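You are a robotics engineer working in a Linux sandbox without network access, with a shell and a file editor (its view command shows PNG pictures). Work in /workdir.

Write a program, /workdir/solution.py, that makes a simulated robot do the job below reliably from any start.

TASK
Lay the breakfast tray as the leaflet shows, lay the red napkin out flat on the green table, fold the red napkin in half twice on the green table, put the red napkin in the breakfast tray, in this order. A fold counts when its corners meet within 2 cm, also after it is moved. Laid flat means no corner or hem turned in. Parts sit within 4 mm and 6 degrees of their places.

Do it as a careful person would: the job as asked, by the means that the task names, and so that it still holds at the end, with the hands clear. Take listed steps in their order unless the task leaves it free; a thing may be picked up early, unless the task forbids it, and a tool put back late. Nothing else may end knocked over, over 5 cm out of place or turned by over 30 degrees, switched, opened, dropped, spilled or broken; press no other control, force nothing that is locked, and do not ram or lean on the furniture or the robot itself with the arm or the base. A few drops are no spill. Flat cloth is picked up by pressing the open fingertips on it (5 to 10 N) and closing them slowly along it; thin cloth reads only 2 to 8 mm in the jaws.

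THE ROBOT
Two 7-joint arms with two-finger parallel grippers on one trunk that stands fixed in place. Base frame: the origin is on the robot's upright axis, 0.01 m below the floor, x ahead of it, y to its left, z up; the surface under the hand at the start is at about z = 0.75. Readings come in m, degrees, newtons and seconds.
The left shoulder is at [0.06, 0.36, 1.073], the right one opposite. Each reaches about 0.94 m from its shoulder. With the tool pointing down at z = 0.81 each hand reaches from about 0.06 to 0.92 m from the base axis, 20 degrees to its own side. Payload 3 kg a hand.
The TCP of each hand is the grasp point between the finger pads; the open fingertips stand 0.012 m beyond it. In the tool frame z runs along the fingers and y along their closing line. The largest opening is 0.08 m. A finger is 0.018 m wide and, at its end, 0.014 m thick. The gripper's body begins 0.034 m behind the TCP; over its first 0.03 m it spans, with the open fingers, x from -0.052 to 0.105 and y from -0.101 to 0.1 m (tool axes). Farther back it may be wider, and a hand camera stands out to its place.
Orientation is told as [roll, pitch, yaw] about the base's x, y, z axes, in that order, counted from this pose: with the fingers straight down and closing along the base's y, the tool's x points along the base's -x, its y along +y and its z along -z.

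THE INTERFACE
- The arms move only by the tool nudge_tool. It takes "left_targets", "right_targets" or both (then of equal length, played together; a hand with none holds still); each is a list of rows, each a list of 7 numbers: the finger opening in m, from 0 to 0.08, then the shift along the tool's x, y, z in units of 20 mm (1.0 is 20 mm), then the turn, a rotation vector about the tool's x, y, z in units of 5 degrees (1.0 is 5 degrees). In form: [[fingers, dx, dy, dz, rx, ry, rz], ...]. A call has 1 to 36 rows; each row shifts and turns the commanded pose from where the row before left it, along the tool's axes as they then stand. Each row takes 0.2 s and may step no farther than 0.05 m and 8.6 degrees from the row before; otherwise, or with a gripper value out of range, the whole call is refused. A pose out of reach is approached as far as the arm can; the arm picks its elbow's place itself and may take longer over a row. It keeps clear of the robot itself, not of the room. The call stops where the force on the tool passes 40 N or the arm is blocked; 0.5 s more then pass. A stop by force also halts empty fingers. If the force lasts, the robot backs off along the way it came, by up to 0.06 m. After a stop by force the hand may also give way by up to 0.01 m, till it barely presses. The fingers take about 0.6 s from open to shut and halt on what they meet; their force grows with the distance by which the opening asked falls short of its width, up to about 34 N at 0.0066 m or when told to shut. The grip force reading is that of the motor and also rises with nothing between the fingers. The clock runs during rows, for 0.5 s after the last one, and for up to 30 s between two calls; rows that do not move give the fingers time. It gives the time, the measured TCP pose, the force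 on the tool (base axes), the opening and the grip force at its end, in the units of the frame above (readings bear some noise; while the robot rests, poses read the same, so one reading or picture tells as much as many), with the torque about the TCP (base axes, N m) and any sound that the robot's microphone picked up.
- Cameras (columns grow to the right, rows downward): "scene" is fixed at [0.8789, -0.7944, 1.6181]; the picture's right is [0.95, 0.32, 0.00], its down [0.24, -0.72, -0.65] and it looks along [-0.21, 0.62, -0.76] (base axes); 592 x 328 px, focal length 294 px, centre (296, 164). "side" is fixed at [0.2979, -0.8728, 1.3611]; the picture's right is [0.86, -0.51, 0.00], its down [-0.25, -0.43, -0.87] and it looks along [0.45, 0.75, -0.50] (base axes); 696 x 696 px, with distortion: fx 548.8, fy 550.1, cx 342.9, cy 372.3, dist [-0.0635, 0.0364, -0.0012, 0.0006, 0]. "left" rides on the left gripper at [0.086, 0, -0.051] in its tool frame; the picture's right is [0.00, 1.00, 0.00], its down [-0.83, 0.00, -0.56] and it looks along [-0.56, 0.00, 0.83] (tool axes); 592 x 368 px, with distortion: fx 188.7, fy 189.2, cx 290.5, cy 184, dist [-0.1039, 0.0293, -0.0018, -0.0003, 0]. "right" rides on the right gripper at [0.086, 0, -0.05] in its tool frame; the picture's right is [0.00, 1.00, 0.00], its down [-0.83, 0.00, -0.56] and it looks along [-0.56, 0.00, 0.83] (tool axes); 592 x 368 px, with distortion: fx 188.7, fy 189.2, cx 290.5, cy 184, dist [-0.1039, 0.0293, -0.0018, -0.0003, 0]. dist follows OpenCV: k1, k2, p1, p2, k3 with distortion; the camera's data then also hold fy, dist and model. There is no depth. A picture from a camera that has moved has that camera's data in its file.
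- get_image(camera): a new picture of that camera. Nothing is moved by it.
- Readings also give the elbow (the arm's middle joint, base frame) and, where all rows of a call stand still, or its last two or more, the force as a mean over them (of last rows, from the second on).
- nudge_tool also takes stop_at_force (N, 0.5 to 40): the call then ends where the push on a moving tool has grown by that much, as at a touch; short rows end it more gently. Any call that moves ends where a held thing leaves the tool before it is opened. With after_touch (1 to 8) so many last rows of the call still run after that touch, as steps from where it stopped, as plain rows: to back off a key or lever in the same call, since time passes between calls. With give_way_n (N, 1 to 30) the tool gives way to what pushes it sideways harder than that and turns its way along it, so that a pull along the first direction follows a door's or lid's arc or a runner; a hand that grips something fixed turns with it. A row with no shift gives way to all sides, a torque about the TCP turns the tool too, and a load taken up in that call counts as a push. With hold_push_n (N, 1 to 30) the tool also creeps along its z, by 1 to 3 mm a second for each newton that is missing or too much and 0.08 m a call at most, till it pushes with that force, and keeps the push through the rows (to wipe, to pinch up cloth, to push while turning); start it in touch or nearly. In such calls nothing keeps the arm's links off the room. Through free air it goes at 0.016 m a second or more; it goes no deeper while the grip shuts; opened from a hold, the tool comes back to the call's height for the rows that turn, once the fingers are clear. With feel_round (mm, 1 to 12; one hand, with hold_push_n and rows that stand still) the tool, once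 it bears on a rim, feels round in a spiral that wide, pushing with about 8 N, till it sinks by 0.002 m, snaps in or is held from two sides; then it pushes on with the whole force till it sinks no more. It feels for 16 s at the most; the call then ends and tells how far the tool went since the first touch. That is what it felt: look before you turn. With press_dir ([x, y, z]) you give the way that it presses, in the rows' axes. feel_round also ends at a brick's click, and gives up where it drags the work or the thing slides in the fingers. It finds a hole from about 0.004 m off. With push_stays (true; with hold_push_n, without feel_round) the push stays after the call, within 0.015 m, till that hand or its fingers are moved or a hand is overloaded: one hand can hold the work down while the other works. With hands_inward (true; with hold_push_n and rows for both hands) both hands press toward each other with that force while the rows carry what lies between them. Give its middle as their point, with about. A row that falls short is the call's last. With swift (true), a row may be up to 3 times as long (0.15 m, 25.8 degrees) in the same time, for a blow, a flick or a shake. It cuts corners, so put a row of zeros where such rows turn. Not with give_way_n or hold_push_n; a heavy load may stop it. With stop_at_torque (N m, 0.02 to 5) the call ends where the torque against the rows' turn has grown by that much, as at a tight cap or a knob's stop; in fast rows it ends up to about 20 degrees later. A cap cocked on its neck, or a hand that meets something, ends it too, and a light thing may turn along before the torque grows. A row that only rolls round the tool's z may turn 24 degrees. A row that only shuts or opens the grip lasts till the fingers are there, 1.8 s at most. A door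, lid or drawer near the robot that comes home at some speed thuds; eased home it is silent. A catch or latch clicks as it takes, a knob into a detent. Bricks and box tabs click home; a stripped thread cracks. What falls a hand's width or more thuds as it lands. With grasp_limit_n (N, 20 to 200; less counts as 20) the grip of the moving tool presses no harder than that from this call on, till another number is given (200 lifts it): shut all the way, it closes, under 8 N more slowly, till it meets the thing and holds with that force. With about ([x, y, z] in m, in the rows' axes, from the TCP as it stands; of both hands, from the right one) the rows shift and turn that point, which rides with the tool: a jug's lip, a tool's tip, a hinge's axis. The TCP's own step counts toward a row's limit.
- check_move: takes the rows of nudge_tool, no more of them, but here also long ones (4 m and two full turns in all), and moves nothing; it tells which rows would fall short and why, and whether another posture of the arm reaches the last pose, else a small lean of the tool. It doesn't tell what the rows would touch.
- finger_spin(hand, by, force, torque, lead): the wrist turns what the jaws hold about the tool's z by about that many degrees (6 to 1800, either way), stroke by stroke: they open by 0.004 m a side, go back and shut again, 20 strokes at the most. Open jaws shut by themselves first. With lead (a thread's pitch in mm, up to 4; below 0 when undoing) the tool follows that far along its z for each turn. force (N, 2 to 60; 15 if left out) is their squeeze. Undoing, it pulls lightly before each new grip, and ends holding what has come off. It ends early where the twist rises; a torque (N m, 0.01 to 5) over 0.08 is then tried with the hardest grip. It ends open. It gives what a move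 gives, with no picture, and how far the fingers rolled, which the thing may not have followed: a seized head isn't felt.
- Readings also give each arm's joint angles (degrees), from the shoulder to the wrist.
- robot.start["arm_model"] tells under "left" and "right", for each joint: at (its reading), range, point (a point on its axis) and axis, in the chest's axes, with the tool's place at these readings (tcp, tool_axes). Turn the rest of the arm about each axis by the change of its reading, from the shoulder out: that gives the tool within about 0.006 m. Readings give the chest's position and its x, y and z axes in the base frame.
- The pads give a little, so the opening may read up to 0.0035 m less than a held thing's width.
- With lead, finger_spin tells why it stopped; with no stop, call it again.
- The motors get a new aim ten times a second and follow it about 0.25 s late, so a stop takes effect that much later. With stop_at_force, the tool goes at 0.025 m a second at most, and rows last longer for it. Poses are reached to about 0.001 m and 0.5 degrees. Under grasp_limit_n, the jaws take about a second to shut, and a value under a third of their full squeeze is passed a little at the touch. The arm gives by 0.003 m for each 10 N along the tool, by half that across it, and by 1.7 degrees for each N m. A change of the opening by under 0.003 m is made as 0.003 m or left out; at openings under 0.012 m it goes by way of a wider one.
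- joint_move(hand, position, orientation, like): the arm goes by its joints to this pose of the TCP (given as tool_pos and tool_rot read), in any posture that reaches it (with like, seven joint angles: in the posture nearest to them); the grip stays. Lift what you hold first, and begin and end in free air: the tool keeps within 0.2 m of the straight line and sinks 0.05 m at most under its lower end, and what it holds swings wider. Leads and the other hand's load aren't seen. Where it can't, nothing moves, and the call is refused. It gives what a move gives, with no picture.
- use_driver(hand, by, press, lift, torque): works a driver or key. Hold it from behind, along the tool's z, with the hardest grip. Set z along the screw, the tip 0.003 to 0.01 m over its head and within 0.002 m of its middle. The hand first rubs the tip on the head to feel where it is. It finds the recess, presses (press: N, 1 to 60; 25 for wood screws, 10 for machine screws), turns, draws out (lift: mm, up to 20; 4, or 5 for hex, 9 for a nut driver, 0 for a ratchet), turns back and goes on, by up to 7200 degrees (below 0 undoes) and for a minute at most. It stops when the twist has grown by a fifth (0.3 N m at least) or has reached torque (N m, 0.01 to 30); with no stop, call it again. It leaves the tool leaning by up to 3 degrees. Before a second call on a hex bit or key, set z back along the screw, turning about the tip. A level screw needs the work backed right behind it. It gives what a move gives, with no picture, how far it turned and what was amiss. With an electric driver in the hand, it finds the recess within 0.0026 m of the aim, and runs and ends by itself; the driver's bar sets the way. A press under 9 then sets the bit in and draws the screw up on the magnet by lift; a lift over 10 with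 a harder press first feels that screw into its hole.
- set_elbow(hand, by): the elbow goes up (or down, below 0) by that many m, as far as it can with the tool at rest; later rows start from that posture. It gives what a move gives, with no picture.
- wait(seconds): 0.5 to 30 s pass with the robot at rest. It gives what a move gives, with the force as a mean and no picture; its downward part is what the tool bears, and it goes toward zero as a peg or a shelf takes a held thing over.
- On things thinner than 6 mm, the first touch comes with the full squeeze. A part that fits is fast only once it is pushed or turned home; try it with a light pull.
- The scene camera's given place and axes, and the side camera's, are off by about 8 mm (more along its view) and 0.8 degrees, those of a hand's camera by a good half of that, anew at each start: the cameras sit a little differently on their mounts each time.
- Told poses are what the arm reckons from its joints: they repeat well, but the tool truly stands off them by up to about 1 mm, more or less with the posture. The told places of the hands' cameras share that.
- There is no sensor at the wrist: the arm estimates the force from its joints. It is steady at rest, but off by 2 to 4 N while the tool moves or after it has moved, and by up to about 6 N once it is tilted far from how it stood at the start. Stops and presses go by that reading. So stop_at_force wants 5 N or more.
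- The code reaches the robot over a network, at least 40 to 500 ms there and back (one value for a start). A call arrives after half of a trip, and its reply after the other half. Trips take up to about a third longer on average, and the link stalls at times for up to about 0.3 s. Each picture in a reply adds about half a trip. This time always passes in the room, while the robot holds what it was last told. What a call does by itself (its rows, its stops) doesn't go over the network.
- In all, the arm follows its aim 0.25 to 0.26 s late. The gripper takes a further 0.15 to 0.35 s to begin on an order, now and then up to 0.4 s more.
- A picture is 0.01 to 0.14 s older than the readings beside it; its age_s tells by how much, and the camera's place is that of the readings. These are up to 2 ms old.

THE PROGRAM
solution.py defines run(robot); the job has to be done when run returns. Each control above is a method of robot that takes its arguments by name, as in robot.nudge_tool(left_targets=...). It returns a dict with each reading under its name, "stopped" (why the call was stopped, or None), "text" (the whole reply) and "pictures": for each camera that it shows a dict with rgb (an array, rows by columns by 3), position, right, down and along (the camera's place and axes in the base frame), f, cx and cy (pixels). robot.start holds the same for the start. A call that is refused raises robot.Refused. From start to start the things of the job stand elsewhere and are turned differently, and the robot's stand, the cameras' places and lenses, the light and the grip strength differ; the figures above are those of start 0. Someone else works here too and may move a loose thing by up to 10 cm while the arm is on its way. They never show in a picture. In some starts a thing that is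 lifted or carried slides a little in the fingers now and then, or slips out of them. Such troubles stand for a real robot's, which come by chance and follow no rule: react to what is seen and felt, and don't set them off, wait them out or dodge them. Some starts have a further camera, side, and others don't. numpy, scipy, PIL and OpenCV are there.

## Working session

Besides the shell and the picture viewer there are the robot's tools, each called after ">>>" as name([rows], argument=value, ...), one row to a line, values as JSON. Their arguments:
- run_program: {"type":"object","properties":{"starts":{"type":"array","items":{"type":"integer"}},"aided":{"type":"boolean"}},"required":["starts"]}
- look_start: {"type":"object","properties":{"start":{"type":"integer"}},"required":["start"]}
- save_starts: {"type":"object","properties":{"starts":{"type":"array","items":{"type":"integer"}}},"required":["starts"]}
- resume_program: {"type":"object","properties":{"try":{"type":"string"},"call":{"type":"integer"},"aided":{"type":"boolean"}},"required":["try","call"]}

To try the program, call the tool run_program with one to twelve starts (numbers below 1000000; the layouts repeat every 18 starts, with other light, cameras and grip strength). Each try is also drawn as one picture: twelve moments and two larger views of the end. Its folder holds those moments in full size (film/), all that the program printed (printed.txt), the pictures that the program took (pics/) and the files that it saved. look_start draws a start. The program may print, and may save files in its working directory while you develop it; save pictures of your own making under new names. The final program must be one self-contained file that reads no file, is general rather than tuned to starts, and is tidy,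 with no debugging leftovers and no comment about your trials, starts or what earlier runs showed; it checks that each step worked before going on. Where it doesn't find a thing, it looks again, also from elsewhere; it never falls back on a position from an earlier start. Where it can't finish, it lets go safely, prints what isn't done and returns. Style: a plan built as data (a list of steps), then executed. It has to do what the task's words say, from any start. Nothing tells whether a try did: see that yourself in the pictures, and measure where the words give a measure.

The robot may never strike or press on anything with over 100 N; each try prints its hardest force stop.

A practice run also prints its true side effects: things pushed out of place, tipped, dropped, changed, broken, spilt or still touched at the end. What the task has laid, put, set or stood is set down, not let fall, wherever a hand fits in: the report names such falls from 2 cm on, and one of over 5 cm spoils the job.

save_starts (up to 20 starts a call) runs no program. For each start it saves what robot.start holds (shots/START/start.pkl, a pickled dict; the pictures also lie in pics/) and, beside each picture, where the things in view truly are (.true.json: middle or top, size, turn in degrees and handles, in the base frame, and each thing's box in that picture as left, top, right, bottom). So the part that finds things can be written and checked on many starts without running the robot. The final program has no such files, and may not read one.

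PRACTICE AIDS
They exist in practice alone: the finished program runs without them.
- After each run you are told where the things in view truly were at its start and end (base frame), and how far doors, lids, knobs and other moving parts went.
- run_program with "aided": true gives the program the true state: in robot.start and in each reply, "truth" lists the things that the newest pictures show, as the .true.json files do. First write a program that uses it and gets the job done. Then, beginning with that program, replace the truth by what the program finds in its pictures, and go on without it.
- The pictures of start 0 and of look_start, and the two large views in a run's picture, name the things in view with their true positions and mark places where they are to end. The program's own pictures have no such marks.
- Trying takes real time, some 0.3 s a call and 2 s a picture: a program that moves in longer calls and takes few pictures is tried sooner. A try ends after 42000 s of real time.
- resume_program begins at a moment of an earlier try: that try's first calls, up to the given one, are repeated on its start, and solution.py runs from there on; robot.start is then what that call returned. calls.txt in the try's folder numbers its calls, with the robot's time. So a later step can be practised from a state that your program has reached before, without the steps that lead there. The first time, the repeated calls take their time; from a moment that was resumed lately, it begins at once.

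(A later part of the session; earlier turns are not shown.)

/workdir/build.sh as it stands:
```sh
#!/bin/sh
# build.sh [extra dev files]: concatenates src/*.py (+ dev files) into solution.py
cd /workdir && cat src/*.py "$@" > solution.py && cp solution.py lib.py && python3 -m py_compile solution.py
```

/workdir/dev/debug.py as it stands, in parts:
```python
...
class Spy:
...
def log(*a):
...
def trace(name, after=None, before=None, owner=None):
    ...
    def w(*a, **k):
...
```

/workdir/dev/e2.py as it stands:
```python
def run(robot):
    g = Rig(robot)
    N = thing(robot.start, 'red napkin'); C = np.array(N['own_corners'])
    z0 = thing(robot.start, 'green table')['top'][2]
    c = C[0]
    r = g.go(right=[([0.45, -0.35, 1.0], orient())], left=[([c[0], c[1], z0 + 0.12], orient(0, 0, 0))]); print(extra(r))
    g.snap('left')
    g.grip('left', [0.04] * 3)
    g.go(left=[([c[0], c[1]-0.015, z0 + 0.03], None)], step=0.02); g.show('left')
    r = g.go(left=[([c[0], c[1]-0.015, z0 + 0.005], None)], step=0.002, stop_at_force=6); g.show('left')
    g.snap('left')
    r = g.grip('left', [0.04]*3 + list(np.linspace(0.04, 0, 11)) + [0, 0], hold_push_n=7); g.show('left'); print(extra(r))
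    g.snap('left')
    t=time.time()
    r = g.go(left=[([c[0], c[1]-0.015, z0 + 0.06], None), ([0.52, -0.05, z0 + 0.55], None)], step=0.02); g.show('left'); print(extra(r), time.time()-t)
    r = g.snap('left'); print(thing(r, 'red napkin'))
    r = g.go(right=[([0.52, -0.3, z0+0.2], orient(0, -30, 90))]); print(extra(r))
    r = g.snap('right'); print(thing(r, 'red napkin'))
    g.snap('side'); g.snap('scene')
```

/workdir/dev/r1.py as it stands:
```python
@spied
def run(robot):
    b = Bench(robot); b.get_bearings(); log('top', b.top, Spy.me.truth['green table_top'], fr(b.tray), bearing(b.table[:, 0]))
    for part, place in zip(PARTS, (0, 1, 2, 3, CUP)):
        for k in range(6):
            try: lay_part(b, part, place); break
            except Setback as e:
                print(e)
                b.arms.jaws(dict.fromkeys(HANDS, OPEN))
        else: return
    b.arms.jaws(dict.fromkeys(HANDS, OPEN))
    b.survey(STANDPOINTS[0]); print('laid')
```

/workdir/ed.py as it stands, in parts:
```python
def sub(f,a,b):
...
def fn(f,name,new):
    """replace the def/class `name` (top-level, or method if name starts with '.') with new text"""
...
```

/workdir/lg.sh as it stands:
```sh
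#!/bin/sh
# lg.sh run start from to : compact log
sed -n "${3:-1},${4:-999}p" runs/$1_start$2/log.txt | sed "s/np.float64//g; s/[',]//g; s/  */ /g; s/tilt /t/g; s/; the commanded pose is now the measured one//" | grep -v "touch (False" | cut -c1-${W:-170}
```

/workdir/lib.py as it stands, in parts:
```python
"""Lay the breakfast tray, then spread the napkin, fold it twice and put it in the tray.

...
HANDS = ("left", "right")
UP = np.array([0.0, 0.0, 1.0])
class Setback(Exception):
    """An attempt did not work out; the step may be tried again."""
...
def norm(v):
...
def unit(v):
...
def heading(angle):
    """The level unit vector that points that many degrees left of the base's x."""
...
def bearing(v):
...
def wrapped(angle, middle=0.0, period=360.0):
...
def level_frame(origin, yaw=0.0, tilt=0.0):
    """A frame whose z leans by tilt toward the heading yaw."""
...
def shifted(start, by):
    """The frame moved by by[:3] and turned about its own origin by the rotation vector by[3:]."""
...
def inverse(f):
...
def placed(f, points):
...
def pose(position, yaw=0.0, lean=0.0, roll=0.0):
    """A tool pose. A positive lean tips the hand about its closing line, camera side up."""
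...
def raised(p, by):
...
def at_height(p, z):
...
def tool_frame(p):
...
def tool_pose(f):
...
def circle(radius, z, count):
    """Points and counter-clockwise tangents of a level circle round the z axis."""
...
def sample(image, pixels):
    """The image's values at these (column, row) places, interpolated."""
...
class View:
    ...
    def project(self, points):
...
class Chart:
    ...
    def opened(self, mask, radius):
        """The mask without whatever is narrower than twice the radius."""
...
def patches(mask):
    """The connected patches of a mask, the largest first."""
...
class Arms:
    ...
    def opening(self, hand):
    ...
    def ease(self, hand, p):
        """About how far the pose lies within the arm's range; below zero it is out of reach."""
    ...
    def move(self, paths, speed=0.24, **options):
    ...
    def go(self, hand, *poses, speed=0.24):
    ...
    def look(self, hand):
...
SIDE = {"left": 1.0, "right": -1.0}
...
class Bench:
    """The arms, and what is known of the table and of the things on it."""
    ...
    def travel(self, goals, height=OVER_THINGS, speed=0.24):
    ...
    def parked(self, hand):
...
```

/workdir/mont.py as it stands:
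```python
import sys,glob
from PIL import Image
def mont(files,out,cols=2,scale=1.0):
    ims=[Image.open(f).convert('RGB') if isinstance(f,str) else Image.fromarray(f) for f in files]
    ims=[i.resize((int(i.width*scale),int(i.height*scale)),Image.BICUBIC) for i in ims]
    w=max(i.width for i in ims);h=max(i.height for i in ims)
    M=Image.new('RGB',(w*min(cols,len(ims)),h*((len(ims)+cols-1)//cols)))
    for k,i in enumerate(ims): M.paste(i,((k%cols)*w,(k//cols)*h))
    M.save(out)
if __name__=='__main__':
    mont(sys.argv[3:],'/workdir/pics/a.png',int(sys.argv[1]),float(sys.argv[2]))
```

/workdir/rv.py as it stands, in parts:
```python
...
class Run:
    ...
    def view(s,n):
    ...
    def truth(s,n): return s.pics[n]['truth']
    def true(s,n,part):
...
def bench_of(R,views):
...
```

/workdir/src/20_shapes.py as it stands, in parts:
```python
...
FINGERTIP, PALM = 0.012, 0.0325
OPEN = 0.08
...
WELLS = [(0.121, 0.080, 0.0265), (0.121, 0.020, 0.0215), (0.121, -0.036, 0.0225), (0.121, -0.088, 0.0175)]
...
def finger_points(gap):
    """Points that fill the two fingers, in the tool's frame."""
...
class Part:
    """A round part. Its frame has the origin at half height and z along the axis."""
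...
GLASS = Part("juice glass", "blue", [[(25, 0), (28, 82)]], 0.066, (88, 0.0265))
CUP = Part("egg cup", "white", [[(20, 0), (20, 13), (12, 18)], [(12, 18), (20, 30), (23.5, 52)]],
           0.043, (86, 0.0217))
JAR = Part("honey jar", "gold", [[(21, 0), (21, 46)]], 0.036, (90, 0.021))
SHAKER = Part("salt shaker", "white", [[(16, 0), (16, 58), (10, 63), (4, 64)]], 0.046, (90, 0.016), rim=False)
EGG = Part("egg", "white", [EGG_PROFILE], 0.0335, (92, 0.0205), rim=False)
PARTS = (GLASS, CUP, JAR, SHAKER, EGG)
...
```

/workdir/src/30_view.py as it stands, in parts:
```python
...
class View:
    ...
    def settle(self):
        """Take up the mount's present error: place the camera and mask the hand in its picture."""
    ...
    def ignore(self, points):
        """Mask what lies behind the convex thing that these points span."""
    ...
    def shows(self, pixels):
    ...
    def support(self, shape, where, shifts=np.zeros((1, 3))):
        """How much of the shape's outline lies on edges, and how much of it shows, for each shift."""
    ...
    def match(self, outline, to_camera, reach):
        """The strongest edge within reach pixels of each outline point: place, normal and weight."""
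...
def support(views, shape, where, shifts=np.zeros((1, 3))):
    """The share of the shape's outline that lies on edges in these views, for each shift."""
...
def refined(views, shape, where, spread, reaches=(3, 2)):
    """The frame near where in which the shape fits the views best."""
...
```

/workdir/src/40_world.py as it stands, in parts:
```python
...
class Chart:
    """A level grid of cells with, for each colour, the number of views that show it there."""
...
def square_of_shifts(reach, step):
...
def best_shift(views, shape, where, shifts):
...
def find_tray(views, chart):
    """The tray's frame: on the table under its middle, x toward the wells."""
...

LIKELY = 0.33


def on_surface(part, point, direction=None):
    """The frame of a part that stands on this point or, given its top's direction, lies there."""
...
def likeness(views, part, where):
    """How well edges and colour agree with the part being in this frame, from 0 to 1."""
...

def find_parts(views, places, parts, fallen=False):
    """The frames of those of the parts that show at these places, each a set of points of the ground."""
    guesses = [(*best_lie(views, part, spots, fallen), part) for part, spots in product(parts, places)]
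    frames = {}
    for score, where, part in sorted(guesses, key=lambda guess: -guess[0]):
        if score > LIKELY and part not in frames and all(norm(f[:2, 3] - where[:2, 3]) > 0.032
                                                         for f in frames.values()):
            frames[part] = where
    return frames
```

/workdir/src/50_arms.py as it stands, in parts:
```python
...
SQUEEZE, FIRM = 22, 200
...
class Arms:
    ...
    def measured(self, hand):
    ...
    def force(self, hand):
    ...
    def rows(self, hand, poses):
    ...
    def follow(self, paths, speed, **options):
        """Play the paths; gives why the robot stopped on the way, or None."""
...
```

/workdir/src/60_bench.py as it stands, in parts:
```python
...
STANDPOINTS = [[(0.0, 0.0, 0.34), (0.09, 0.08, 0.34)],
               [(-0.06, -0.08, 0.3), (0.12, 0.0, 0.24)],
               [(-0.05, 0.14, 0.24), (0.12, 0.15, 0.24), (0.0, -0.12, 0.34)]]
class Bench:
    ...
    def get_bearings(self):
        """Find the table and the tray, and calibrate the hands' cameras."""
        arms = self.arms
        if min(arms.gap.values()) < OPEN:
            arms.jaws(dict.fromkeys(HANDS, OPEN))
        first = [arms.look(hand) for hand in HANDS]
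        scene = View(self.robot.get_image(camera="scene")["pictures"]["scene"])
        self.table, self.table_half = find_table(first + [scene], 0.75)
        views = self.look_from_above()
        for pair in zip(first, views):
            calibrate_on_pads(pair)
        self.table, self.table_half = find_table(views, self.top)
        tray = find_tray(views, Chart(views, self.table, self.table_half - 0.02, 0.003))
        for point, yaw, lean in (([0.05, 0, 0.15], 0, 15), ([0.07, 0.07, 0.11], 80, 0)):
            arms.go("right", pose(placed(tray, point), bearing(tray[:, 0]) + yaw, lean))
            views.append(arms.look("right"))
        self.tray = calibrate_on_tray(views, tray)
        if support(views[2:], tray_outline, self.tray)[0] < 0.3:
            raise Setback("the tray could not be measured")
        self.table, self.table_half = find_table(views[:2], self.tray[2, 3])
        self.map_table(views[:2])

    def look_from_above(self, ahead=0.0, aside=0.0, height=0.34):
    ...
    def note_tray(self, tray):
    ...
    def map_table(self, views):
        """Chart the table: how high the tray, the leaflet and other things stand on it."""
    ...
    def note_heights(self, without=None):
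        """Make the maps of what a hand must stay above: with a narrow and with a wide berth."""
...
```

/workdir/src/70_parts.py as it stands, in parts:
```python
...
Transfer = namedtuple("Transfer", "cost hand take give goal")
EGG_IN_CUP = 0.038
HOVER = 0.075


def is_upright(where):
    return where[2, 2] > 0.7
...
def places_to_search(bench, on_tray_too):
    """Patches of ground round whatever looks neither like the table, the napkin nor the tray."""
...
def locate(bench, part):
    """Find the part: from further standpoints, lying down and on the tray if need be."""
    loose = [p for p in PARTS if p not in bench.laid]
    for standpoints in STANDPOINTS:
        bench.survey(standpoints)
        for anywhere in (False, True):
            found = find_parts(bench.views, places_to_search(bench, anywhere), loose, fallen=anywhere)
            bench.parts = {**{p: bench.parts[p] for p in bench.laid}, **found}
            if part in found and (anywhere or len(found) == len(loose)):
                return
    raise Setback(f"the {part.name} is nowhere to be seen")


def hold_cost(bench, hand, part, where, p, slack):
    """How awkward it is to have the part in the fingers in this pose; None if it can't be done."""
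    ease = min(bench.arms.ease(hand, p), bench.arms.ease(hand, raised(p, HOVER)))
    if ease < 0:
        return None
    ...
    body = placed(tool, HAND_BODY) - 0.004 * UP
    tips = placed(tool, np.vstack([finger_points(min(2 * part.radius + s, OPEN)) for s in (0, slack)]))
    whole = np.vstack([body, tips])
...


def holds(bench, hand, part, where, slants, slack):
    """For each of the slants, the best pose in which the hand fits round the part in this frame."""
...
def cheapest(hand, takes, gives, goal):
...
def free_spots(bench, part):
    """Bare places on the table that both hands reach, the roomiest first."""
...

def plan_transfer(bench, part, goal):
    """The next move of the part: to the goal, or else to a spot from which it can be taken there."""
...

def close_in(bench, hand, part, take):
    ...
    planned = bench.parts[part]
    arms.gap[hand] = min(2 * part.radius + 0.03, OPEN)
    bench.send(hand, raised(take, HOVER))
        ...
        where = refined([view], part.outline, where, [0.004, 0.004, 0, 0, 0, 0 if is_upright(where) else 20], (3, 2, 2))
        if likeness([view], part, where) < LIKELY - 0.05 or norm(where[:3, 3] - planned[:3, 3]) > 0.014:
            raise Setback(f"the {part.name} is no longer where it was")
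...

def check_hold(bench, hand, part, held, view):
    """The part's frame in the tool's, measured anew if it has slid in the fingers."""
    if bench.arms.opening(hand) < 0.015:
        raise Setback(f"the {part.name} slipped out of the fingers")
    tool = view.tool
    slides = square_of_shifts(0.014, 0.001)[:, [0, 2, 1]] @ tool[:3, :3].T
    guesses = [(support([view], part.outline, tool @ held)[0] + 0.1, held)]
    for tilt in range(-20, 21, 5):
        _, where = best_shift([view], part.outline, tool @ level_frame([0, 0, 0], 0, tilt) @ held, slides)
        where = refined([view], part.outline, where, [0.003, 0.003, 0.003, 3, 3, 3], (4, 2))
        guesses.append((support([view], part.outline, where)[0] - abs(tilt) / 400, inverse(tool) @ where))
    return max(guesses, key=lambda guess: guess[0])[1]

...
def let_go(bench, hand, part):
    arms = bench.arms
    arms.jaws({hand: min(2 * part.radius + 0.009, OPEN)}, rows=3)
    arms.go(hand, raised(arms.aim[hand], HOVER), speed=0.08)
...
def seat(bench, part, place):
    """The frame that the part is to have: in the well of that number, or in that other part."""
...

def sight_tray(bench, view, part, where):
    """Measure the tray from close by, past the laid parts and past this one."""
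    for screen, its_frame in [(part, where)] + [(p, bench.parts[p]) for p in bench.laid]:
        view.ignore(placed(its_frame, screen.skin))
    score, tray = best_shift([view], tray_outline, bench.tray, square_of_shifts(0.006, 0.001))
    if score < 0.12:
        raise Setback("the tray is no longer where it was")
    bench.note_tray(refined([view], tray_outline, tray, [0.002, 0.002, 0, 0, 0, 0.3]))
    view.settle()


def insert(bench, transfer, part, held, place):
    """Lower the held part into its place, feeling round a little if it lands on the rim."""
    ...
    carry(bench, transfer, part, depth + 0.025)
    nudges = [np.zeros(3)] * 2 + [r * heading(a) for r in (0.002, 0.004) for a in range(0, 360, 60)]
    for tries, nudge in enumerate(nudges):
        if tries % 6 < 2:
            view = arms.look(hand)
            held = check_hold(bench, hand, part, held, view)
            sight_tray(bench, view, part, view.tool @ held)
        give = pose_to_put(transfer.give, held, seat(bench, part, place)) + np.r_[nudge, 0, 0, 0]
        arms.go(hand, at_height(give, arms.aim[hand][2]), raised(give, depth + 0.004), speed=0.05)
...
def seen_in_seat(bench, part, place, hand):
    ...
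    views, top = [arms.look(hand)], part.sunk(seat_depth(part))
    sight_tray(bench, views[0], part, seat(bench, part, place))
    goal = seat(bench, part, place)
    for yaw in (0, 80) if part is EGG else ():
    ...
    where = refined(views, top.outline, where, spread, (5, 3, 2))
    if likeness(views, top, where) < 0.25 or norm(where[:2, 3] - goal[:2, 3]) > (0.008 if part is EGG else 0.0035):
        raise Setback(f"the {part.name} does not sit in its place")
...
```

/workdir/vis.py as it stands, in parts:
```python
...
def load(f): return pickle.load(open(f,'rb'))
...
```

View /workdir/pics/a.png

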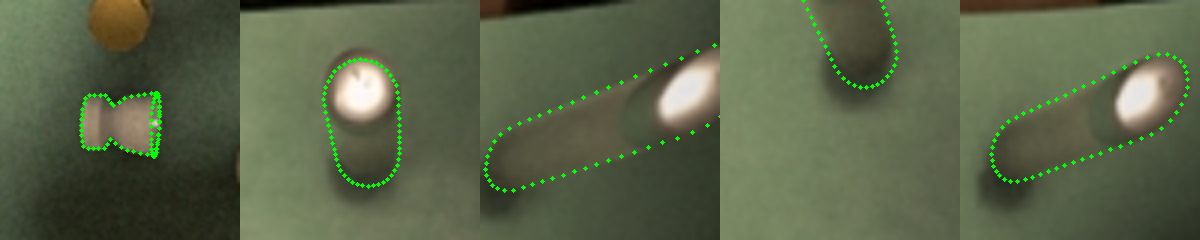

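```bash
cd /workdir && python3 - <<'EOF'
from ed import *
V='src/30_view.py'; W='src/40_world.py'; P='src/70_parts.py'; B='src/60_bench.py'
sub(W,"LIKELY = 0.33\n\n\n","")
sub(W,"def find_parts(views, places, parts, fallen=False):","def find_parts(views, places, parts, least, fallen):")
sub(W,"""score > LIKELY and part not in frames and all(norm(f[:2, 3] - where[:2, 3]) > 0.032
                                                         for f in frames.values()):""","""score > least and part not in frames and all(norm(f[:2, 3] - where[:2, 3]) > 0.032
                                                        for f in frames.values()):""")
sub(P,"    for standpoints in STANDPOINTS:\n","    for standpoints, least in zip(STANDPOINTS, (0.29, 0.25, LIKELY)):\n")
sub(P,"loose, fallen=anywhere)","loose, least, anywhere)")
sub(P,"HOVER = 0.075\n","HOVER = 0.075\nSLACK, SNUG = 0.02, 0.009\nLIKELY = 0.2\n")
sub(P,"< LIKELY - 0.05 or","< LIKELY or")
sub(P,"likeness(views, top, where) < 0.25","likeness(views, top, where) < LIKELY")
sub(P,"min(2 * part.radius + 0.03, OPEN)","2 * part.radius + SLACK")
sub(P,"min(2 * part.radius + 0.009, OPEN)","2 * part.radius + SNUG")
sub(P,"finger_points(min(2 * part.radius + s, OPEN))","finger_points(2 * part.radius + s)")
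fn(P,'plan_transfer','''
def relays(bench, part, takes, stops, finals):
    """Transfers to those of the stops from which the part can be brought on into one of the final holds."""
    for stop in stops:
        onward = [cheapest(hand, holds(bench, hand, part, stop, finals[hand], SLACK), finals[hand], None)
                  for hand in HANDS]
        for hand in HANDS if any(onward) else ():
            slants = sorted(takes[hand], key=lambda s: takes[hand][s].cost)
            if is_upright(stop) == is_upright(bench.parts[part]):
                slants = slants[:4]
            first = cheapest(hand, takes[hand], holds(bench, hand, part, stop, slants, SLACK), stop)
            if first:
                yield first._replace(cost=first.cost + min(t.cost for t in onward if t) + 1)


def plan_transfer(bench, part, goal):
    """The next move of the part: to the goal, or else to a spot from which it can be taken on."""
    bench.note_heights(without=part)
    takes = {hand: holds(bench, hand, part, bench.parts[part], SLANTS, SLACK) for hand in HANDS}
    finals = {hand: holds(bench, hand, part, goal, SLANTS if part is EGG else [0], SNUG) for hand in HANDS}
    options = list(filter(None, (cheapest(hand, takes[hand], finals[hand], goal) for hand in HANDS)))
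    if not any(option.cost < (9 if part is EGG else 4) for option in options):
        spots = free_spots(bench, part)
        standing = [on_surface(part, spot) for spot in spots]
        lying = [on_surface(part, spot, direction) for spot in spots for direction in range(0, 360, 30)]
        options += relays(bench, part, takes, lying if part is EGG else standing, finals)
        if standing and not options:
            stood_up = {hand: holds(bench, hand, part, standing[0], SLANTS, SLACK) for hand in HANDS}
            options += relays(bench, part, takes, lying, stood_up)
    if not options:
        raise Setback(f"no hand can take the {part.name} where it is")
    return min(options, key=lambda transfer: transfer.cost)
''')
sub(P,"EGG_IN_CUP = 0.038\n","SLANTS = range(-140, 160, 5)\nEGG_IN_CUP = 0.038\n")
fn(P,'check_hold','''
def check_hold(bench, hand, part, held, view):
    """The part's frame in the tool's, measured anew if it has slid in the fingers."""
    if bench.arms.opening(hand) < 0.015:
        raise Setback(f"the {part.name} slipped out of the fingers")
    tool = view.tool
    slides = square_of_shifts(0.012, 0.001)[:, [0, 2, 1]] @ tool[:3, :3].T
    _, where = best_shift([view], part.outline, tool @ held, slides)
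    where = refined([view], part.outline, where, [0.003] * 3 + [0 if part is EGG else 4] * 3, (6, 4, 2))
    gain = support([view], part.outline, where)[0] - support([view], part.outline, tool @ held)[0]
    return inverse(tool) @ where if gain > 0.15 else held
''')
fn(P,'sight_tray','''
def sight_tray(bench, view, part, where):
    """Measure the tray from close by, past the laid parts and past this one, if enough of it shows."""
    for screen, its_frame in [(part, where)] + [(p, bench.parts[p]) for p in bench.laid]:
        view.ignore(placed(its_frame, screen.skin))
    if view.support(well_rims, bench.tray)[1] > 0.1 or view.support(tray_border, bench.tray)[1] > 0.3:
        score, tray = best_shift([view], tray_outline, bench.tray, square_of_shifts(0.006, 0.001))
        if score < 0.1:
            raise Setback("the tray is no longer where it was")
        bench.note_tray(refined([view], tray_outline, tray, [0.002, 0.002, 0, 0, 0, 0.3]))
    view.settle()
''')
EOF
./build.sh dev/debug.py dev/r1.py; cat > t1.py <<'EOF'
from rv import *
import re
R=Run('runs/011_start12'); ks=sorted(R.pics)[-4:]; V=[R.view(n) for n in ks]; b=bench_of(R,V)
b.parts={GLASS:R.true(ks[-1],GLASS)}; b.laid={GLASS}; b.parts.update(find_parts(V,places_to_search(b,False),PARTS[1:],.29,True))
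lib.log=lambda *a:print(*a)
plan_transfer(b,CUP,seat(b,CUP,1))
J=[]
for s in (1,2,4,5,7,8,9,11):
    R=Run(f'runs/011_start{s}'); part=None; out=[]; direct=False
    for l in open(R.d+'/log.txt'):
        m=re.match(r"\[(\d+) \d+s\] (\w+) (.*)",l)
        if not m: continue
        n=int(m[1])
        if m[2]=='locate': part=[p for p in PARTS if m[3].startswith(f"('{p.name}'")][0]
        if m[2]=='plan_transfer': direct='direct' in l
        if m[2] in('check_hold','pick_up') and part is JAR: J.append((R.view(n),R.true(n,JAR)))
        if m[2]=='check_hold' and direct and len(out)<5:
            v=R.view(n)
            for p in PARTS[:PARTS.index(part)+1]: v.ignore(placed(R.true(n,p),p.skin))
            sc,t=best_shift([v],tray_outline,R.tray,square_of_shifts(.006,.001)); t=refined([v],tray_outline,t,[.002,.002,0,0,0,.3])
            tt=R.truth(n)['breakfast tray']; tt=level_frame([*tt['centre'][:2],R.tray[2,3]],bearing(R.tray[:,0])); w=[*WELLS[[0,1,2,3,1][PARTS.index(part)]][:2],0]
            out.append(f"{part.name[:5]} w{v.support(well_rims,R.tray)[1][0]:.2f} b{v.support(tray_border,R.tray)[1][0]:.2f} s{sc:.2f} e{norm(placed(t,w)-placed(tt,w))*1e3:.1f}")
    print(s,' | '.join(out))
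pickle.dump(J,open('J.pkl','wb'))
def sc(r0,z0,r1,z1):
    p=Part('j','gold',[[(r0,z0),(r1,z1)]],.036,(90,.021)); e=[];S=[]
    for v,t in J:
        t=shifted(t,np.r_[0,0,(z1-46)/2e3,0,0,0]); s,w=best_shift([v],p.outline,t,square_of_shifts(.003,.0005)); S.append(s); e.append((w[:3,3]-t[:3,3])@v.tool[:3,0]*1e3)
    return round(np.mean(S),3),round(np.mean(e),2),round(np.std(e),2)
res=sorted([(sc(*a),a) for a in product((19,20,21),(0,3),(20,20.5,21),(45,46))],reverse=True)
print(res[:5],sc(21,0,21,46))
EOF
OMP_NUM_THREADS=1 python3 t1.py | sed 's/np.float64//g'
```

```text
plan_transfer ('left', 7.5, [0.67, 0.172, 0.759, 0.0, -1.0, -90.856], [0.337, -0.105, 0.759, 0.0, -1.0, -30.0], 'relay')
1 juice w0.88 b0.33 s0.66 e0.6 | egg c w0.19 b0.16 s0.19 e0.7 | honey w0.40 b0.32 s0.42 e0.9 | honey w0.37 b0.32 s0.42 e0.8 | salt  w0.14 b0.55 s0.44 e1.3
2 juice w0.84 b0.35 s0.56 e1.2 | egg c w0.00 b0.20 s0.12 e4.6 | egg c w0.04 b0.18 s0.10 e0.7 | egg c w0.23 b0.27 s0.20 e1.1 | egg c w0.03 b0.20 s0.13 e1.2
4 juice w0.88 b0.31 s0.57 e0.2 | egg c w0.00 b0.21 s0.15 e0.4 | honey w0.40 b0.38 s0.41 e0.9 | salt  w0.15 b0.61 s0.47 e0.5 | egg w0.04 b0.45 s0.28 e6.0
5 juice w0.74 b0.35 s0.59 e0.2 | egg c w0.00 b0.23 s0.17 e0.8 | honey w0.40 b0.38 s0.48 e0.3 | salt  w0.16 b0.52 s0.43 e0.4 | egg w0.00 b0.12 s0.10 e1.4
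7 juice w0.84 b0.37 s0.63 e0.4 | egg c w0.02 b0.25 s0.16 e4.2 | honey w0.39 b0.40 s0.44 e0.9 | salt  w0.15 b0.52 s0.41 e0.7 | egg w0.03 b0.13 s0.11 e1.3
8 juice w0.88 b0.36 s0.66 e0.9 | egg c w0.00 b0.23 s0.16 e6.0 | egg c w0.00 b0.23 s0.14 e1.0 | honey w0.40 b0.41 s0.48 e0.7 | salt  w0.15 b0.52 s0.43 e0.7
9 juice w0.88 b0.35 s0.67 e1.1 | egg c w0.02 b0.41 s0.30 e0.7 | honey w0.40 b0.38 s0.46 e1.0 | salt  w0.16 b0.52 s0.43 e1.3 | egg w0.01 b0.50 s0.33 e6.7
11 juice w0.87 b0.38 s0.62 e0.2 | egg c w0.03 b0.27 s0.19 e0.6 | honey w0.39 b0.42 s0.44 e0.2 | salt  w0.16 b0.52 s0.41 e0.3 | egg w0.03 b0.13 s0.11 e0.3
[(((0.631), (0.99), (0.91)), (21, 3, 20.5, 46)), (((0.626), (0.92), (1.03)), (21, 3, 21, 46)), (((0.624), (0.68), (0.88)), (21, 3, 20, 46)), (((0.62), (-1.04), (1.06)), (21, 0, 21, 45)), (((0.61), (-1.36), (0.94)), (21, 0, 20.5, 45))] ((0.58), (-0.02), (1.04))
```

```bash
cd /workdir && python3 - <<'EOF'
from ed import *
V='src/30_view.py'; W='src/40_world.py'; P='src/70_parts.py'; B='src/60_bench.py'
sub('src/20_shapes.py','[[(21, 0), (21, 46)]]','[[(19, 0), (21, 2), (21, 45), (20.3, 46)]]')
sub(B,'''        for point, yaw, lean in (([0.05, 0, 0.15], 0, 15), ([0.07, 0.07, 0.11], 80, 0)):
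            arms.go("right", pose(placed(tray, point), bearing(tray[:, 0]) + yaw, lean))
            views.append(arms.look("right"))
''','''        views += self.look_at_tray(tray)
''')
fn(B,'.survey','''
    def look_at_tray(self, tray):
        views = []
        for point, yaw, lean in (([0.05, 0, 0.15], 0, 15), ([0.06, 0.05, 0.13], 60, 0)):
            self.arms.go("right", pose(placed(tray, point), bearing(tray[:, 0]) + yaw, lean))
            views.append(self.arms.look("right"))
        return views

    def survey(self, standpoints):
        """Look over the whole table, measure the tray and chart what stands where."""
        views = [view for standpoint in standpoints for view in self.look_from_above(*standpoint)]
        if support(views, tray_border, self.tray)[0] < 0.4:
            tray = find_tray(views, Chart(views, self.table, self.table_half - 0.02, 0.003))
            tray[2, 3] = self.top
            self.note_tray(tray)
        close = self.look_at_tray(self.tray)
        for view, part in product(close, self.laid):
            view.ignore(placed(self.parts[part], part.skin))
        _, tray = best_shift(close, tray_outline, self.tray, square_of_shifts(0.006, 0.001))
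        self.note_tray(refined(close, tray_outline, tray, [0.003, 0.003, 0, 0, 0, 1], (4, 2)))
        self.map_table(views)
''')
fn(P,'sight_tray','''
def check_tray(bench, view, part, where):
    """Make sure that the tray has not been moved, by what shows of it past this part and the laid ones."""
    for screen, its_frame in [(part, where)] + [(p, bench.parts[p]) for p in bench.laid]:
        view.ignore(placed(its_frame, screen.skin))
    on_edges, shown = view.support(tray_outline, bench.tray, square_of_shifts(0.002, 0.001))
    if shown.min() > 0.15 and on_edges.max() < 0.25 * shown.min():
        raise Setback("the tray is no longer where it was")
''')
sub(P,"            sight_tray(bench, view, part, view.tool @ held)\n","            check_tray(bench, view, part, view.tool @ held)\n")
sub(P,"    sight_tray(bench, views[0], part, seat(bench, part, place))\n","")
sub(P,"(0.008 if part is EGG else 0.0035)","(0.008 if part is EGG else 0.004)")
sub(P,"nudges = [np.zeros(3)] * 2 + [r * heading(a) for r in (0.002, 0.004) for a in range(0, 360, 60)]","nudges = [np.zeros(3)] + [r * heading(a) for r in (0.0017, 0.0035) for a in range(0, 360, 60)]")
sub(P,"if tries % 6 < 2:","if tries % 3 == 0:")
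EOF
./build.sh dev/debug.py dev/r1.py; cat > t1.py <<'EOF'
from rv import *
import re
e=[];S=[]
for v,t in pickle.load(open('J.pkl','rb')):
    s,w=best_shift([v],JAR.outline,t,square_of_shifts(.003,.0005)); S.append(s); e.append((w[:3,3]-t[:3,3])@v.tool[:3,0]*1e3)
print(np.mean(S),np.mean(e),np.std(e))
for s in (1,2,3,4,5,7,8,9,11,12):
    R=Run(f'runs/011_start{s}'); part=None; out=[]; direct=False; sv=[]
    for l in open(R.d+'/log.txt'):
        m=re.match(r"\[(\d+) \d+s\] (\w+) (.*)",l)
        if not m: continue
        n=int(m[1])
        if m[2]=='locate':
            part=[p for p in PARTS if m[3].startswith(f"('{p.name}'")][0]
            if len(sv)<5: sv.append(round(float(support([R.view(k) for k in sorted(R.pics) if n-6<k<=n],tray_border,R.tray)[0]),2))
        if m[2]=='plan_transfer': direct='direct' in l
        if m[2]=='check_hold' and direct and len(out)<6:
            v=R.view(n)
            for p in PARTS[:PARTS.index(part)+1]: v.ignore(placed(R.true(n,p),p.skin))
            a,sh=v.support(tray_outline,R.tray,square_of_shifts(.002,.001)); a2,sh2=v.support(tray_outline,R.tray,square_of_shifts(.002,.001)+[.03,.03,0])
            out.append(f"{sh.min():.2f} {a.max()/sh.min():.2f}/{a2.max()/sh2.min():.2f}")
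    print(s,' | '.join(out),min(sv))
EOF
OMP_NUM_THREADS=1 python3 t1.py 2>/dev/null
```

```text
0.6316745346315265 0.482482221275471 0.9531894305866171
1 0.57 0.69/0.04 | 0.16 0.73/0.63 | 0.35 0.71/0.03 | 0.33 0.76/0.03 | 0.36 0.73/0.11 | 0.06 1.05/0.10 0.67
2 0.55 0.61/0.06 | 0.10 0.72/0.34 | 0.09 0.67/0.39 | 0.23 0.52/0.12 | 0.10 0.72/0.38 | 0.35 0.66/0.04 0.6
3 0.58 0.63/0.05 | 0.12 0.95/0.36 | 0.39 0.71/0.05 0.66
4 0.57 0.60/0.04 | 0.11 0.78/0.14 | 0.38 0.66/0.05 | 0.40 0.71/0.21 | 0.24 0.70/0.16 0.59
5 0.53 0.67/0.04 | 0.12 0.85/0.12 | 0.38 0.75/0.03 | 0.34 0.76/0.17 | 0.07 0.90/0.05 | 0.00 nan/nan 0.67
7 0.58 0.64/0.09 | 0.12 0.77/0.22 | 0.39 0.68/0.07 | 0.35 0.71/0.10 | 0.07 0.95/0.16 | 0.00 nan/nan 0.63
8 0.59 0.67/0.04 | 0.12 0.78/0.21 | 0.12 0.74/0.19 | 0.40 0.72/0.08 | 0.35 0.75/0.17 | 0.07 0.87/0.04 0.67
9 0.59 0.68/0.05 | 0.21 0.84/0.36 | 0.39 0.71/0.06 | 0.35 0.74/0.12 | 0.26 0.74/0.12 | 0.24 0.87/0.05 0.66
11 0.60 0.63/0.05 | 0.15 0.79/0.30 | 0.41 0.65/0.03 | 0.35 0.71/0.07 | 0.07 0.91/0.04 | 0.22 0.73/0.06 0.64
12 0.56 0.59/0.05 0.67
```

```bash
cd /workdir && sed -i 's/on_edges.max() < 0.25 \* shown.min()/on_edges.max() < 0.33 * shown.min()/' src/70_parts.py
cat > src/80_cloth.py <<'EOF'


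# ---------------------------------------------------------------- seeing and holding the napkin

NAPKIN = 0.36
PINCH_GAP, PINCH_PUSH = 0.035, 7
Corner = namedtuple("Corner", "point out angle")


class Sheet:
    """The napkin's outline as it shows from above."""

    def __init__(self, bench, views):
        self.chart = chart = Chart(views, shifted(bench.table, [0, 0, 0.003, 0, 0, 0]), bench.table_half + 0.05, 0.002)
        found = patches(ndimage.binary_fill_holes(~chart.opened(~chart.opened(chart.cloth, 0.002), 0.004)))
        if not found or found[0].sum() * chart.cell ** 2 < 0.05 * NAPKIN ** 2:
            raise Setback("the napkin is nowhere to be seen")
        self.mask = found[0]
        self.share = self.mask.sum() * (chart.cell / NAPKIN) ** 2
        self.middle = chart.points[self.mask].mean(axis=0)
        loop = cv2.findContours(self.mask.astype(np.uint8), cv2.RETR_EXTERNAL, cv2.CHAIN_APPROX_NONE)[0][0]
        self.edge = chart.point(loop[:, 0, ::-1])


def look_at_napkin(bench, middle):
    yaw = bearing(bench.table[:, 0])
    bench.travel({hand: pose(at_height(middle, bench.top + 0.36) + 0.19 * SIDE[hand] * bench.table[:3, 1],
                             yaw - 90 * SIDE[hand], 5) for hand in HANDS})
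    return Sheet(bench, [bench.arms.look(hand) for hand in HANDS])


def pinch(bench, grips, gap=PINCH_GAP, push=PINCH_PUSH):
    """Press the open fingertips on the cloth in these poses and close them slowly."""
    arms = bench.arms
    arms.gap.update(dict.fromkeys(grips, gap))
    bench.travel({hand: at_height(p, bench.top + 0.05) for hand, p in grips.items()})
    arms.follow({hand: [at_height(p, bench.top + FINGERTIP + 0.003)] for hand, p in grips.items()}, 0.025,
                stop_at_force=7)
    arms.jaws(dict.fromkeys(grips, 0.0), rows=10, pause=5, hold_push_n=push, grasp_limit_n=FIRM)
    for hand in grips:
        arms.aim[hand] = arms.measured(hand)
EOF
python3 - <<'EOF'
from ed import *
fn('src/50_arms.py','.jaws','''
    def jaws(self, gaps, rows=1, pause=0, **options):
        """Bring the fingers of these hands to these openings over so many rows, after a pause of rows."""
        targets = {hand + "_targets": [[float(g), 0, 0, 0, 0, 0, 0] for g in
                                       [self.gap[hand]] * pause + [*np.linspace(self.opening(hand), gap, rows + 1)[1:]]]
                   for hand, gap in gaps.items()}
        self.state = self.robot.nudge_tool(**targets, **options)
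        self.gap.update(gaps)
''')
EOF
cat > dev/cd.py <<'EOF'
import os
def tp(b, x, y, z=0.0): return placed(b.table, [x, y, z])
def intab(b, p): return (placed(inverse(b.table), p) * 1e3).round().astype(int).tolist()
def own(): return np.array(Spy.me.truth['red napkin']['own_corners'])
def nap(b):
    t = Spy.me.truth.get('red napkin')
    return t and (intab(b, t['own_corners']), t['lies_open'], round((t['top_z'] - b.top) * 1e3))
def hands(b): return [(h[0], intab(b, b.arms.measured(h)[:3]), round(b.arms.opening(h) * 1e3, 1), b.arms.force(h).round().tolist()) for h in HANDS]
def snap(b, cam='scene'):
    b.robot.get_image(camera=cam); log('snap', nap(b), hands(b))
_sheet = Sheet.__init__
def _sheet2(self, b, views, *a):
    _sheet(self, b, views, *a)
    c = self.chart; px = [v.project(c.points) for v in views]
    k = np.argmin([np.where(v.shows(p), norm(c.points - v.eye), 9) for v, p in zip(views, px)], axis=0)
    im = np.choose(k[..., None], [sample(v.rgb, p) for v, p in zip(views, px)]).astype(np.uint8).copy()
    def cell(p): return tuple(int(q) for q in np.round((placed(inverse(c.frame), p)[:2] + c.half) / c.cell)[::-1])
    for p in self.edge[::3]: im[cell(p)[::-1]] = (255, 255, 0)
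    for q in getattr(self, 'corners', []): cv2.circle(im, cell(q.point), 5, (0, 255, 255), 1)
    if 'red napkin' in Spy.me.truth:
        for p, col in zip(own(), [(255, 255, 255), (0, 0, 255), (0, 0, 0), (255, 0, 255)]): cv2.circle(im, cell(p), 3, col, -1)
    im = im[:310, 30:][::-1, ::-1].copy()
    cv2.putText(im, f'{Spy.me.n} {self.share:.2f}', (4, 14), 0, 0.5, (255, 255, 255), 1)
    cv2.imwrite(f'top_{Spy.me.n:04d}.png', im[..., ::-1])
    np.savez_compressed(f'mask_{Spy.me.n:04d}.npz', mask=self.mask, frame=c.frame, half=c.half, own=own() if 'red napkin' in Spy.me.truth else 0)
    log('sheet', round(self.share, 3), nap(b))
Sheet.__init__ = _sheet2
trace('pinch', lambda r, b, g, *a, **k: hands(b))
def restored(robot, src):
    b = Bench(robot); D = pickle.load(open(f'/workdir/runs/{src}/data.pkl', 'rb'))
    for h in HANDS: b.arms.mount[h].error = D['mount'][h][1]
    b.table, b.table_half, b.tray = D['table'], D['half'], D['tray']
    return b
EOF
cat > dev/x.py <<'EOF'
@spied
def run(robot):
    b = restored(robot, '011_start9'); a = b.arms; Y = bearing(b.table[:, 0]); M = tp(b, -.12, .09)
    s = look_at_napkin(b, M)
    c = own()[0]; p = c + 0.02 * unit(s.middle - c)
    b.travel({'right': b.parked('right')})
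    pinch(b, {'left': pose(p, wrapped(bearing(c - s.middle), -50, 180))})
    y = a.aim['left'][5]
    a.go('left', pose(tp(b, -.1, .05, .55), y), pose(tp(b, -.12, -.16, .52), Y - 90)); snap(b)
    a.go('left', pose(tp(b, -.12, .33, .02), Y - 90), speed=.15); snap(b)
    a.jaws({'left': .04}, 3)
    s = look_at_napkin(b, M)
EOF
./build.sh dev/debug.py dev/cd.py dev/x.py
```

```text
(no output)
```

>>> resume_program(try="011_start9", call=209, aided=true)

```text
start 9: the program ran to its end; ended at 408 s after 11 calls; force stops 0; side effects: red napkin is still touched; picture: runs/012_start9/film.png
truly, at the start (base frame, m): blue juice glass middle [0.584, 0.149, 0.774], turned -14.0 degrees; white egg cup middle [0.763, 0.372, 0.759], turned -86.0 degrees; small honey jar middle [0.684, 0.113, 0.756], turned 65.0 degrees; salt shaker middle [0.529, 0.282, 0.765], turned 170.0 degrees; white egg middle [0.365, 0.164, 0.753], turned 11.0 degrees; red napkin middle [0.54, -0.046, 0.753], its own corners [[0.482, 0.032, 0.733], [0.451, -0.057, 0.736], [0.503, -0.097, 0.742], [0.655, -0.046, 0.733]], 28% lying open; green table top [0.649, -0.058, 0.733], turned -86.0 degrees; breakfast tray top [0.489, -0.396, 0.739], turned -86.0 degrees; breakfast tray middle [0.523, -0.394, 0.742], turned -86.0 degrees; breakfast tray leaflet middle [0.883, -0.261, 0.866], turned -88.0 degrees; egg rest middle [0.369, 0.332, 0.74], turned -86.0 degrees
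truly, at the end (base frame, m): blue juice glass middle [0.638, -0.305, 0.78], turned -14.0 degrees; white egg cup middle [0.642, -0.364, 0.765], turned 155.0 degrees; small honey jar middle [0.647, -0.42, 0.762], turned 110.0 degrees; salt shaker middle [0.651, -0.473, 0.771], turned -145.0 degrees; white egg middle [0.642, -0.364, 0.803], turned -150.0 degrees; red napkin middle [0.553, -0.146, 1.162], its own corners [[0.532, -0.04, 1.213], [0.53, -0.121, 1.1], [0.549, -0.138, 0.975], [0.59, -0.11, 1.056]], 12% lying open; green table top [0.649, -0.058, 0.733], turned -86.0 degrees; breakfast tray top [0.489, -0.396, 0.739], turned -86.0 degrees; breakfast tray middle [0.523, -0.394, 0.742], turned -86.0 degrees
un
    a.go('left', pose(tp(b, -.1, .05, .55), y), pose(tp(b, -.12, -.16, .52), Y - 90)); snap(b)
    ~~~~^^^^^^^^^^^^^^^^^^^^^^^^^^^^^^^^^^^^^^^^^^^^^^^^^^^^^^^^^^^^^^^^^^^^^^^^^^^^^
  File "solution.py", line 701, in go
    self.move({hand: poses}, speed)
    ~~~~~~~~~^^^^^^^^^^^^^^^^^^^^^^
  File "solution.py", line 698, in move
    raise Setback(stopped)
<run_path>.Setback: the arm fell short
```

```bash
cd /workdir && W=250 ./lg.sh 012 9 1 6; ls runs/012_start9 runs/012_start9/film | tr '\n' ' '; f=$(ls runs/012_start9/film/*.png | tail -1); python3 mont.py 3 0.9 runs/012_start9/top_*.png $(ls runs/012_start9/pics/*left.png | tail -1) $f
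```

```text
[6 384s] sheet 0.247 ([[-161 104 0] [-199 17 3] [-149 -26 9] [6 14 0]] 0.28 74)
[10 404s] pinch [(l [-148 88 17] 4.9 [1.0 -0.0 7.0]) (r [-323 -459 341] 79.9 [0.0 1.0 2.0])]
[11 408s] ! nudge_tool [left hand out of reach approached as far as the arm can: row 15 (row 15: the arm is stretched; short by 0.018 m and 3.0 degrees)]
[11 408s] Traceback (most recent call last):
 File "solution.py" line 1242 in run
 try: fn(spy)
runs/012_start9: calls.txt data.pkl film film.png log.txt mask_0006.npz pics printed.txt solution.py top_0006.png  runs/012_start9/film: 00_0s.png 01_19s.png 02_51s.png 03_83s.png 04_101s.png 05_123s.png 06_165s.png 07_198s.png 08_248s.png 09_302s.png 10_360s.png 11_408s.png 
```

View /workdir/pics/a.png

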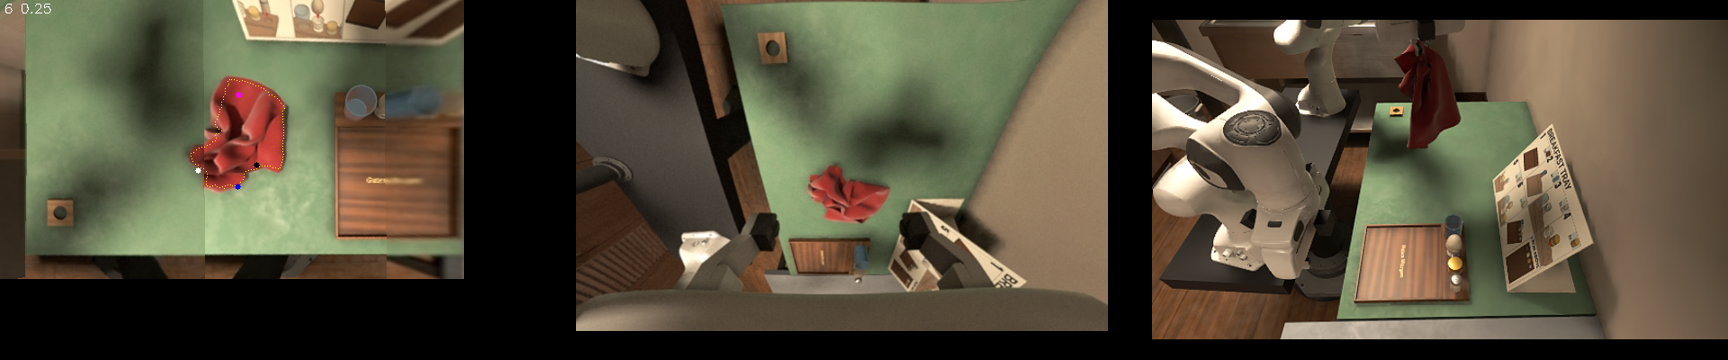

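```bash
cd /workdir && cat >> src/80_cloth.py <<'EOF'


def reaching(arms, hand, point, yaw):
    """The pose at this point with the fingers down, or tipped outward as far as the arm's length asks."""
    axis = unit(np.cross(point - arms.shoulder[hand], UP))
    poses = [tool_pose(shifted(tool_frame(pose(point, yaw)), np.r_[0, 0, 0, tilt * axis])) for tilt in range(0, 61, 3)]
    return max(poses, key=lambda p: min(arms.ease(hand, p), 0.01))
EOF
cat >> dev/cd.py <<'EOF'
def way(b, hand, pts, yaw): return [reaching(b.arms, hand, p, yaw) for p in pts]
def corner_out(s, c, r=0.04):
    near = s.mask & (norm((s.chart.points - c)[..., :2]) < r)
    return unit((c - s.chart.points[near].mean(axis=0)) * [1, 1, 0])
def drop(b, *hs):
    b.arms.jaws(dict.fromkeys(hs, .04), 3); b.arms.move({h: [raised(b.arms.aim[h], .06)] for h in hs}, .1)
EOF
cat > dev/x.py <<'EOF'
@spied
def run(robot):
    b = restored(robot, '011_start9'); a = b.arms; Y = bearing(b.table[:, 0]); M = tp(b, -.12, .09)
    s = look_at_napkin(b, M)
    c = own()[0]; p = c + 0.02 * unit(s.middle - c)
    b.travel({'right': b.parked('right')})
    pinch(b, {'left': pose(p, wrapped(bearing(c - s.middle), -50, 180))})
    a.go('left', *way(b, 'left', [tp(b, -.12, .05, .45), tp(b, -.12, -.13, .45)], Y - 90)); snap(b)
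    a.go('left', *way(b, 'left', np.linspace(tp(b, -.12, -.13, .45), tp(b, -.12, .33, .04), 5), Y - 90), speed=.15)
    drop(b, 'left')
    s = look_at_napkin(b, M)
    c = s.edge[norm(s.edge - tp(b, -.12, .33)).argmax()]; o = corner_out(s, c)
    b.travel({'left': b.parked('left')})
    pinch(b, {'right': pose(c - .025 * o, wrapped(bearing(o), 50, 180))})
    a.go('right', *way(b, 'right', [tp(b, -.12, .15, .3), tp(b, -.12, .2, .52), tp(b, -.12, .33, .52)], Y + 90)); snap(b)
    a.go('right', *way(b, 'right', np.linspace(tp(b, -.12, .33, .49), tp(b, -.12, -.17, .02), 5), Y + 90), speed=.15)
    drop(b, 'right')
    s = look_at_napkin(b, M)
EOF
./build.sh dev/debug.py dev/cd.py dev/x.py
```

```text
(no output)
```

>>> resume_program(try="011_start9", call=209, aided=true)

```text
start 9: the program ran to its end; ended at 455 s after 30 calls; force stops 0; side effects: none; picture: runs/013_start9/film.png
truly, at the start (base frame, m): blue juice glass middle [0.584, 0.149, 0.774], turned -14.0 degrees; white egg cup middle [0.763, 0.372, 0.759], turned -86.0 degrees; small honey jar middle [0.684, 0.113, 0.756], turned 65.0 degrees; salt shaker middle [0.529, 0.282, 0.765], turned 170.0 degrees; white egg middle [0.365, 0.164, 0.753], turned 11.0 degrees; red napkin middle [0.54, -0.046, 0.753], its own corners [[0.482, 0.032, 0.733], [0.451, -0.057, 0.736], [0.503, -0.097, 0.742], [0.655, -0.046, 0.733]], 28% lying open; green table top [0.649, -0.058, 0.733], turned -86.0 degrees; breakfast tray top [0.489, -0.396, 0.739], turned -86.0 degrees; breakfast tray middle [0.523, -0.394, 0.742], turned -86.0 degrees; breakfast tray leaflet middle [0.883, -0.261, 0.866], turned -88.0 degrees; egg rest middle [0.369, 0.332, 0.74], turned -86.0 degrees
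truly, at the end (base frame, m): blue juice glass middle [0.638, -0.305, 0.78], turned -14.0 degrees; white egg cup middle [0.642, -0.364, 0.765], turned 155.0 degrees; small honey jar middle [0.647, -0.42, 0.762], turned 110.0 degrees; salt shaker middle [0.651, -0.473, 0.771], turned -145.0 degrees; white egg middle [0.642, -0.364, 0.803], turned -150.0 degrees; red napkin middle [0.528, -0.097, 0.745], its own corners [[0.559, 0.113, 0.742], [0.566, -0.059, 0.733], [0.569, -0.188, 0.736], [0.547, -0.134, 0.733]], 33% lying open; green table top [0.649, -0.058, 0.733], turned -86.0 degrees; breakfast tray top [0.489, -0.396, 0.739], turned -86.0 degrees; egg rest middle [0.369, 0.332, 0.74], turned -86.0 degrees; breakfast tray middle [0.523, -0.394, 0.742], turned -86.0 degrees; breakfast tray leaflet middle [0.883, -0.261, 0.866], turned -88.0 degrees
```

```bash
cd /workdir && cat > tops.py <<'EOF'
import sys,glob,os
from PIL import Image
from mont import mont
import numpy as np
d=sys.argv[1]; cols=int(sys.argv[2]) if len(sys.argv)>2 else 4; sc=float(sys.argv[3]) if len(sys.argv)>3 else 1
ims=[]
for dd in sorted(glob.glob(f'runs/{d}')):
    ims+=[np.array(Image.open(f))[:,20:400] for f in sorted(glob.glob(dd+'/top_*.png'))]
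    if len(sys.argv)<5: ims+=[np.array(Image.open(f).convert('RGB'))[:310,80:460] for f in sorted(glob.glob(dd+'/pics/*scene.png')) if '000_' not in f]
mont(ims,'pics/a.png',cols,sc)
EOF
W=250 ./lg.sh 013 9 1 12; python3 tops.py 013_start9 3
```

```text
[6 384s] sheet 0.246 ([[-161 104 0] [-199 17 3] [-149 -26 9] [6 14 0]] 0.28 74)
[10 400s] pinch [(l [-148 88 18] 4.6 [2.0 -2.0 6.0]) (r [-323 -458 341] 79.9 [0.0 1.0 2.0])]
[12 404s] snap ([[-89 -77 368] [-127 -177 314] [-118 -93 233] [-77 -140 240]] 0.11 471) [(l [-120 -133 444] 2.7 [2.0 1.0 -2.0]) (r [-323 -459 341] 79.9 [0.0 -0.0 0.0])]
[18 417s] sheet 0.271 ([[-110 403 4] [-145 203 0] [-115 155 0] [-80 160 0]] 0.29 66)
[22 438s] pinch [(l [-248 619 340] 40.0 [1.0 0.0 -2.0]) (r [-139 126 15] 2.7 [-1.0 -1.0 7.0])]
[24 441s] snap ([[-81 396 189] [-71 333 314] [-83 346 443] [-97 300 393]] 0.11 525) [(l [-248 619 340] 40.0 [2.0 0.0 -1.0]) (r [-120 331 516] 2.4 [-1.0 0.0 0.0])]
[30 454s] sheet 0.317 ([[-79 179 9] [-84 7 0] [-90 -122 3] [-108 -66 0]] 0.33 44)
[30 454s] END real 211
```

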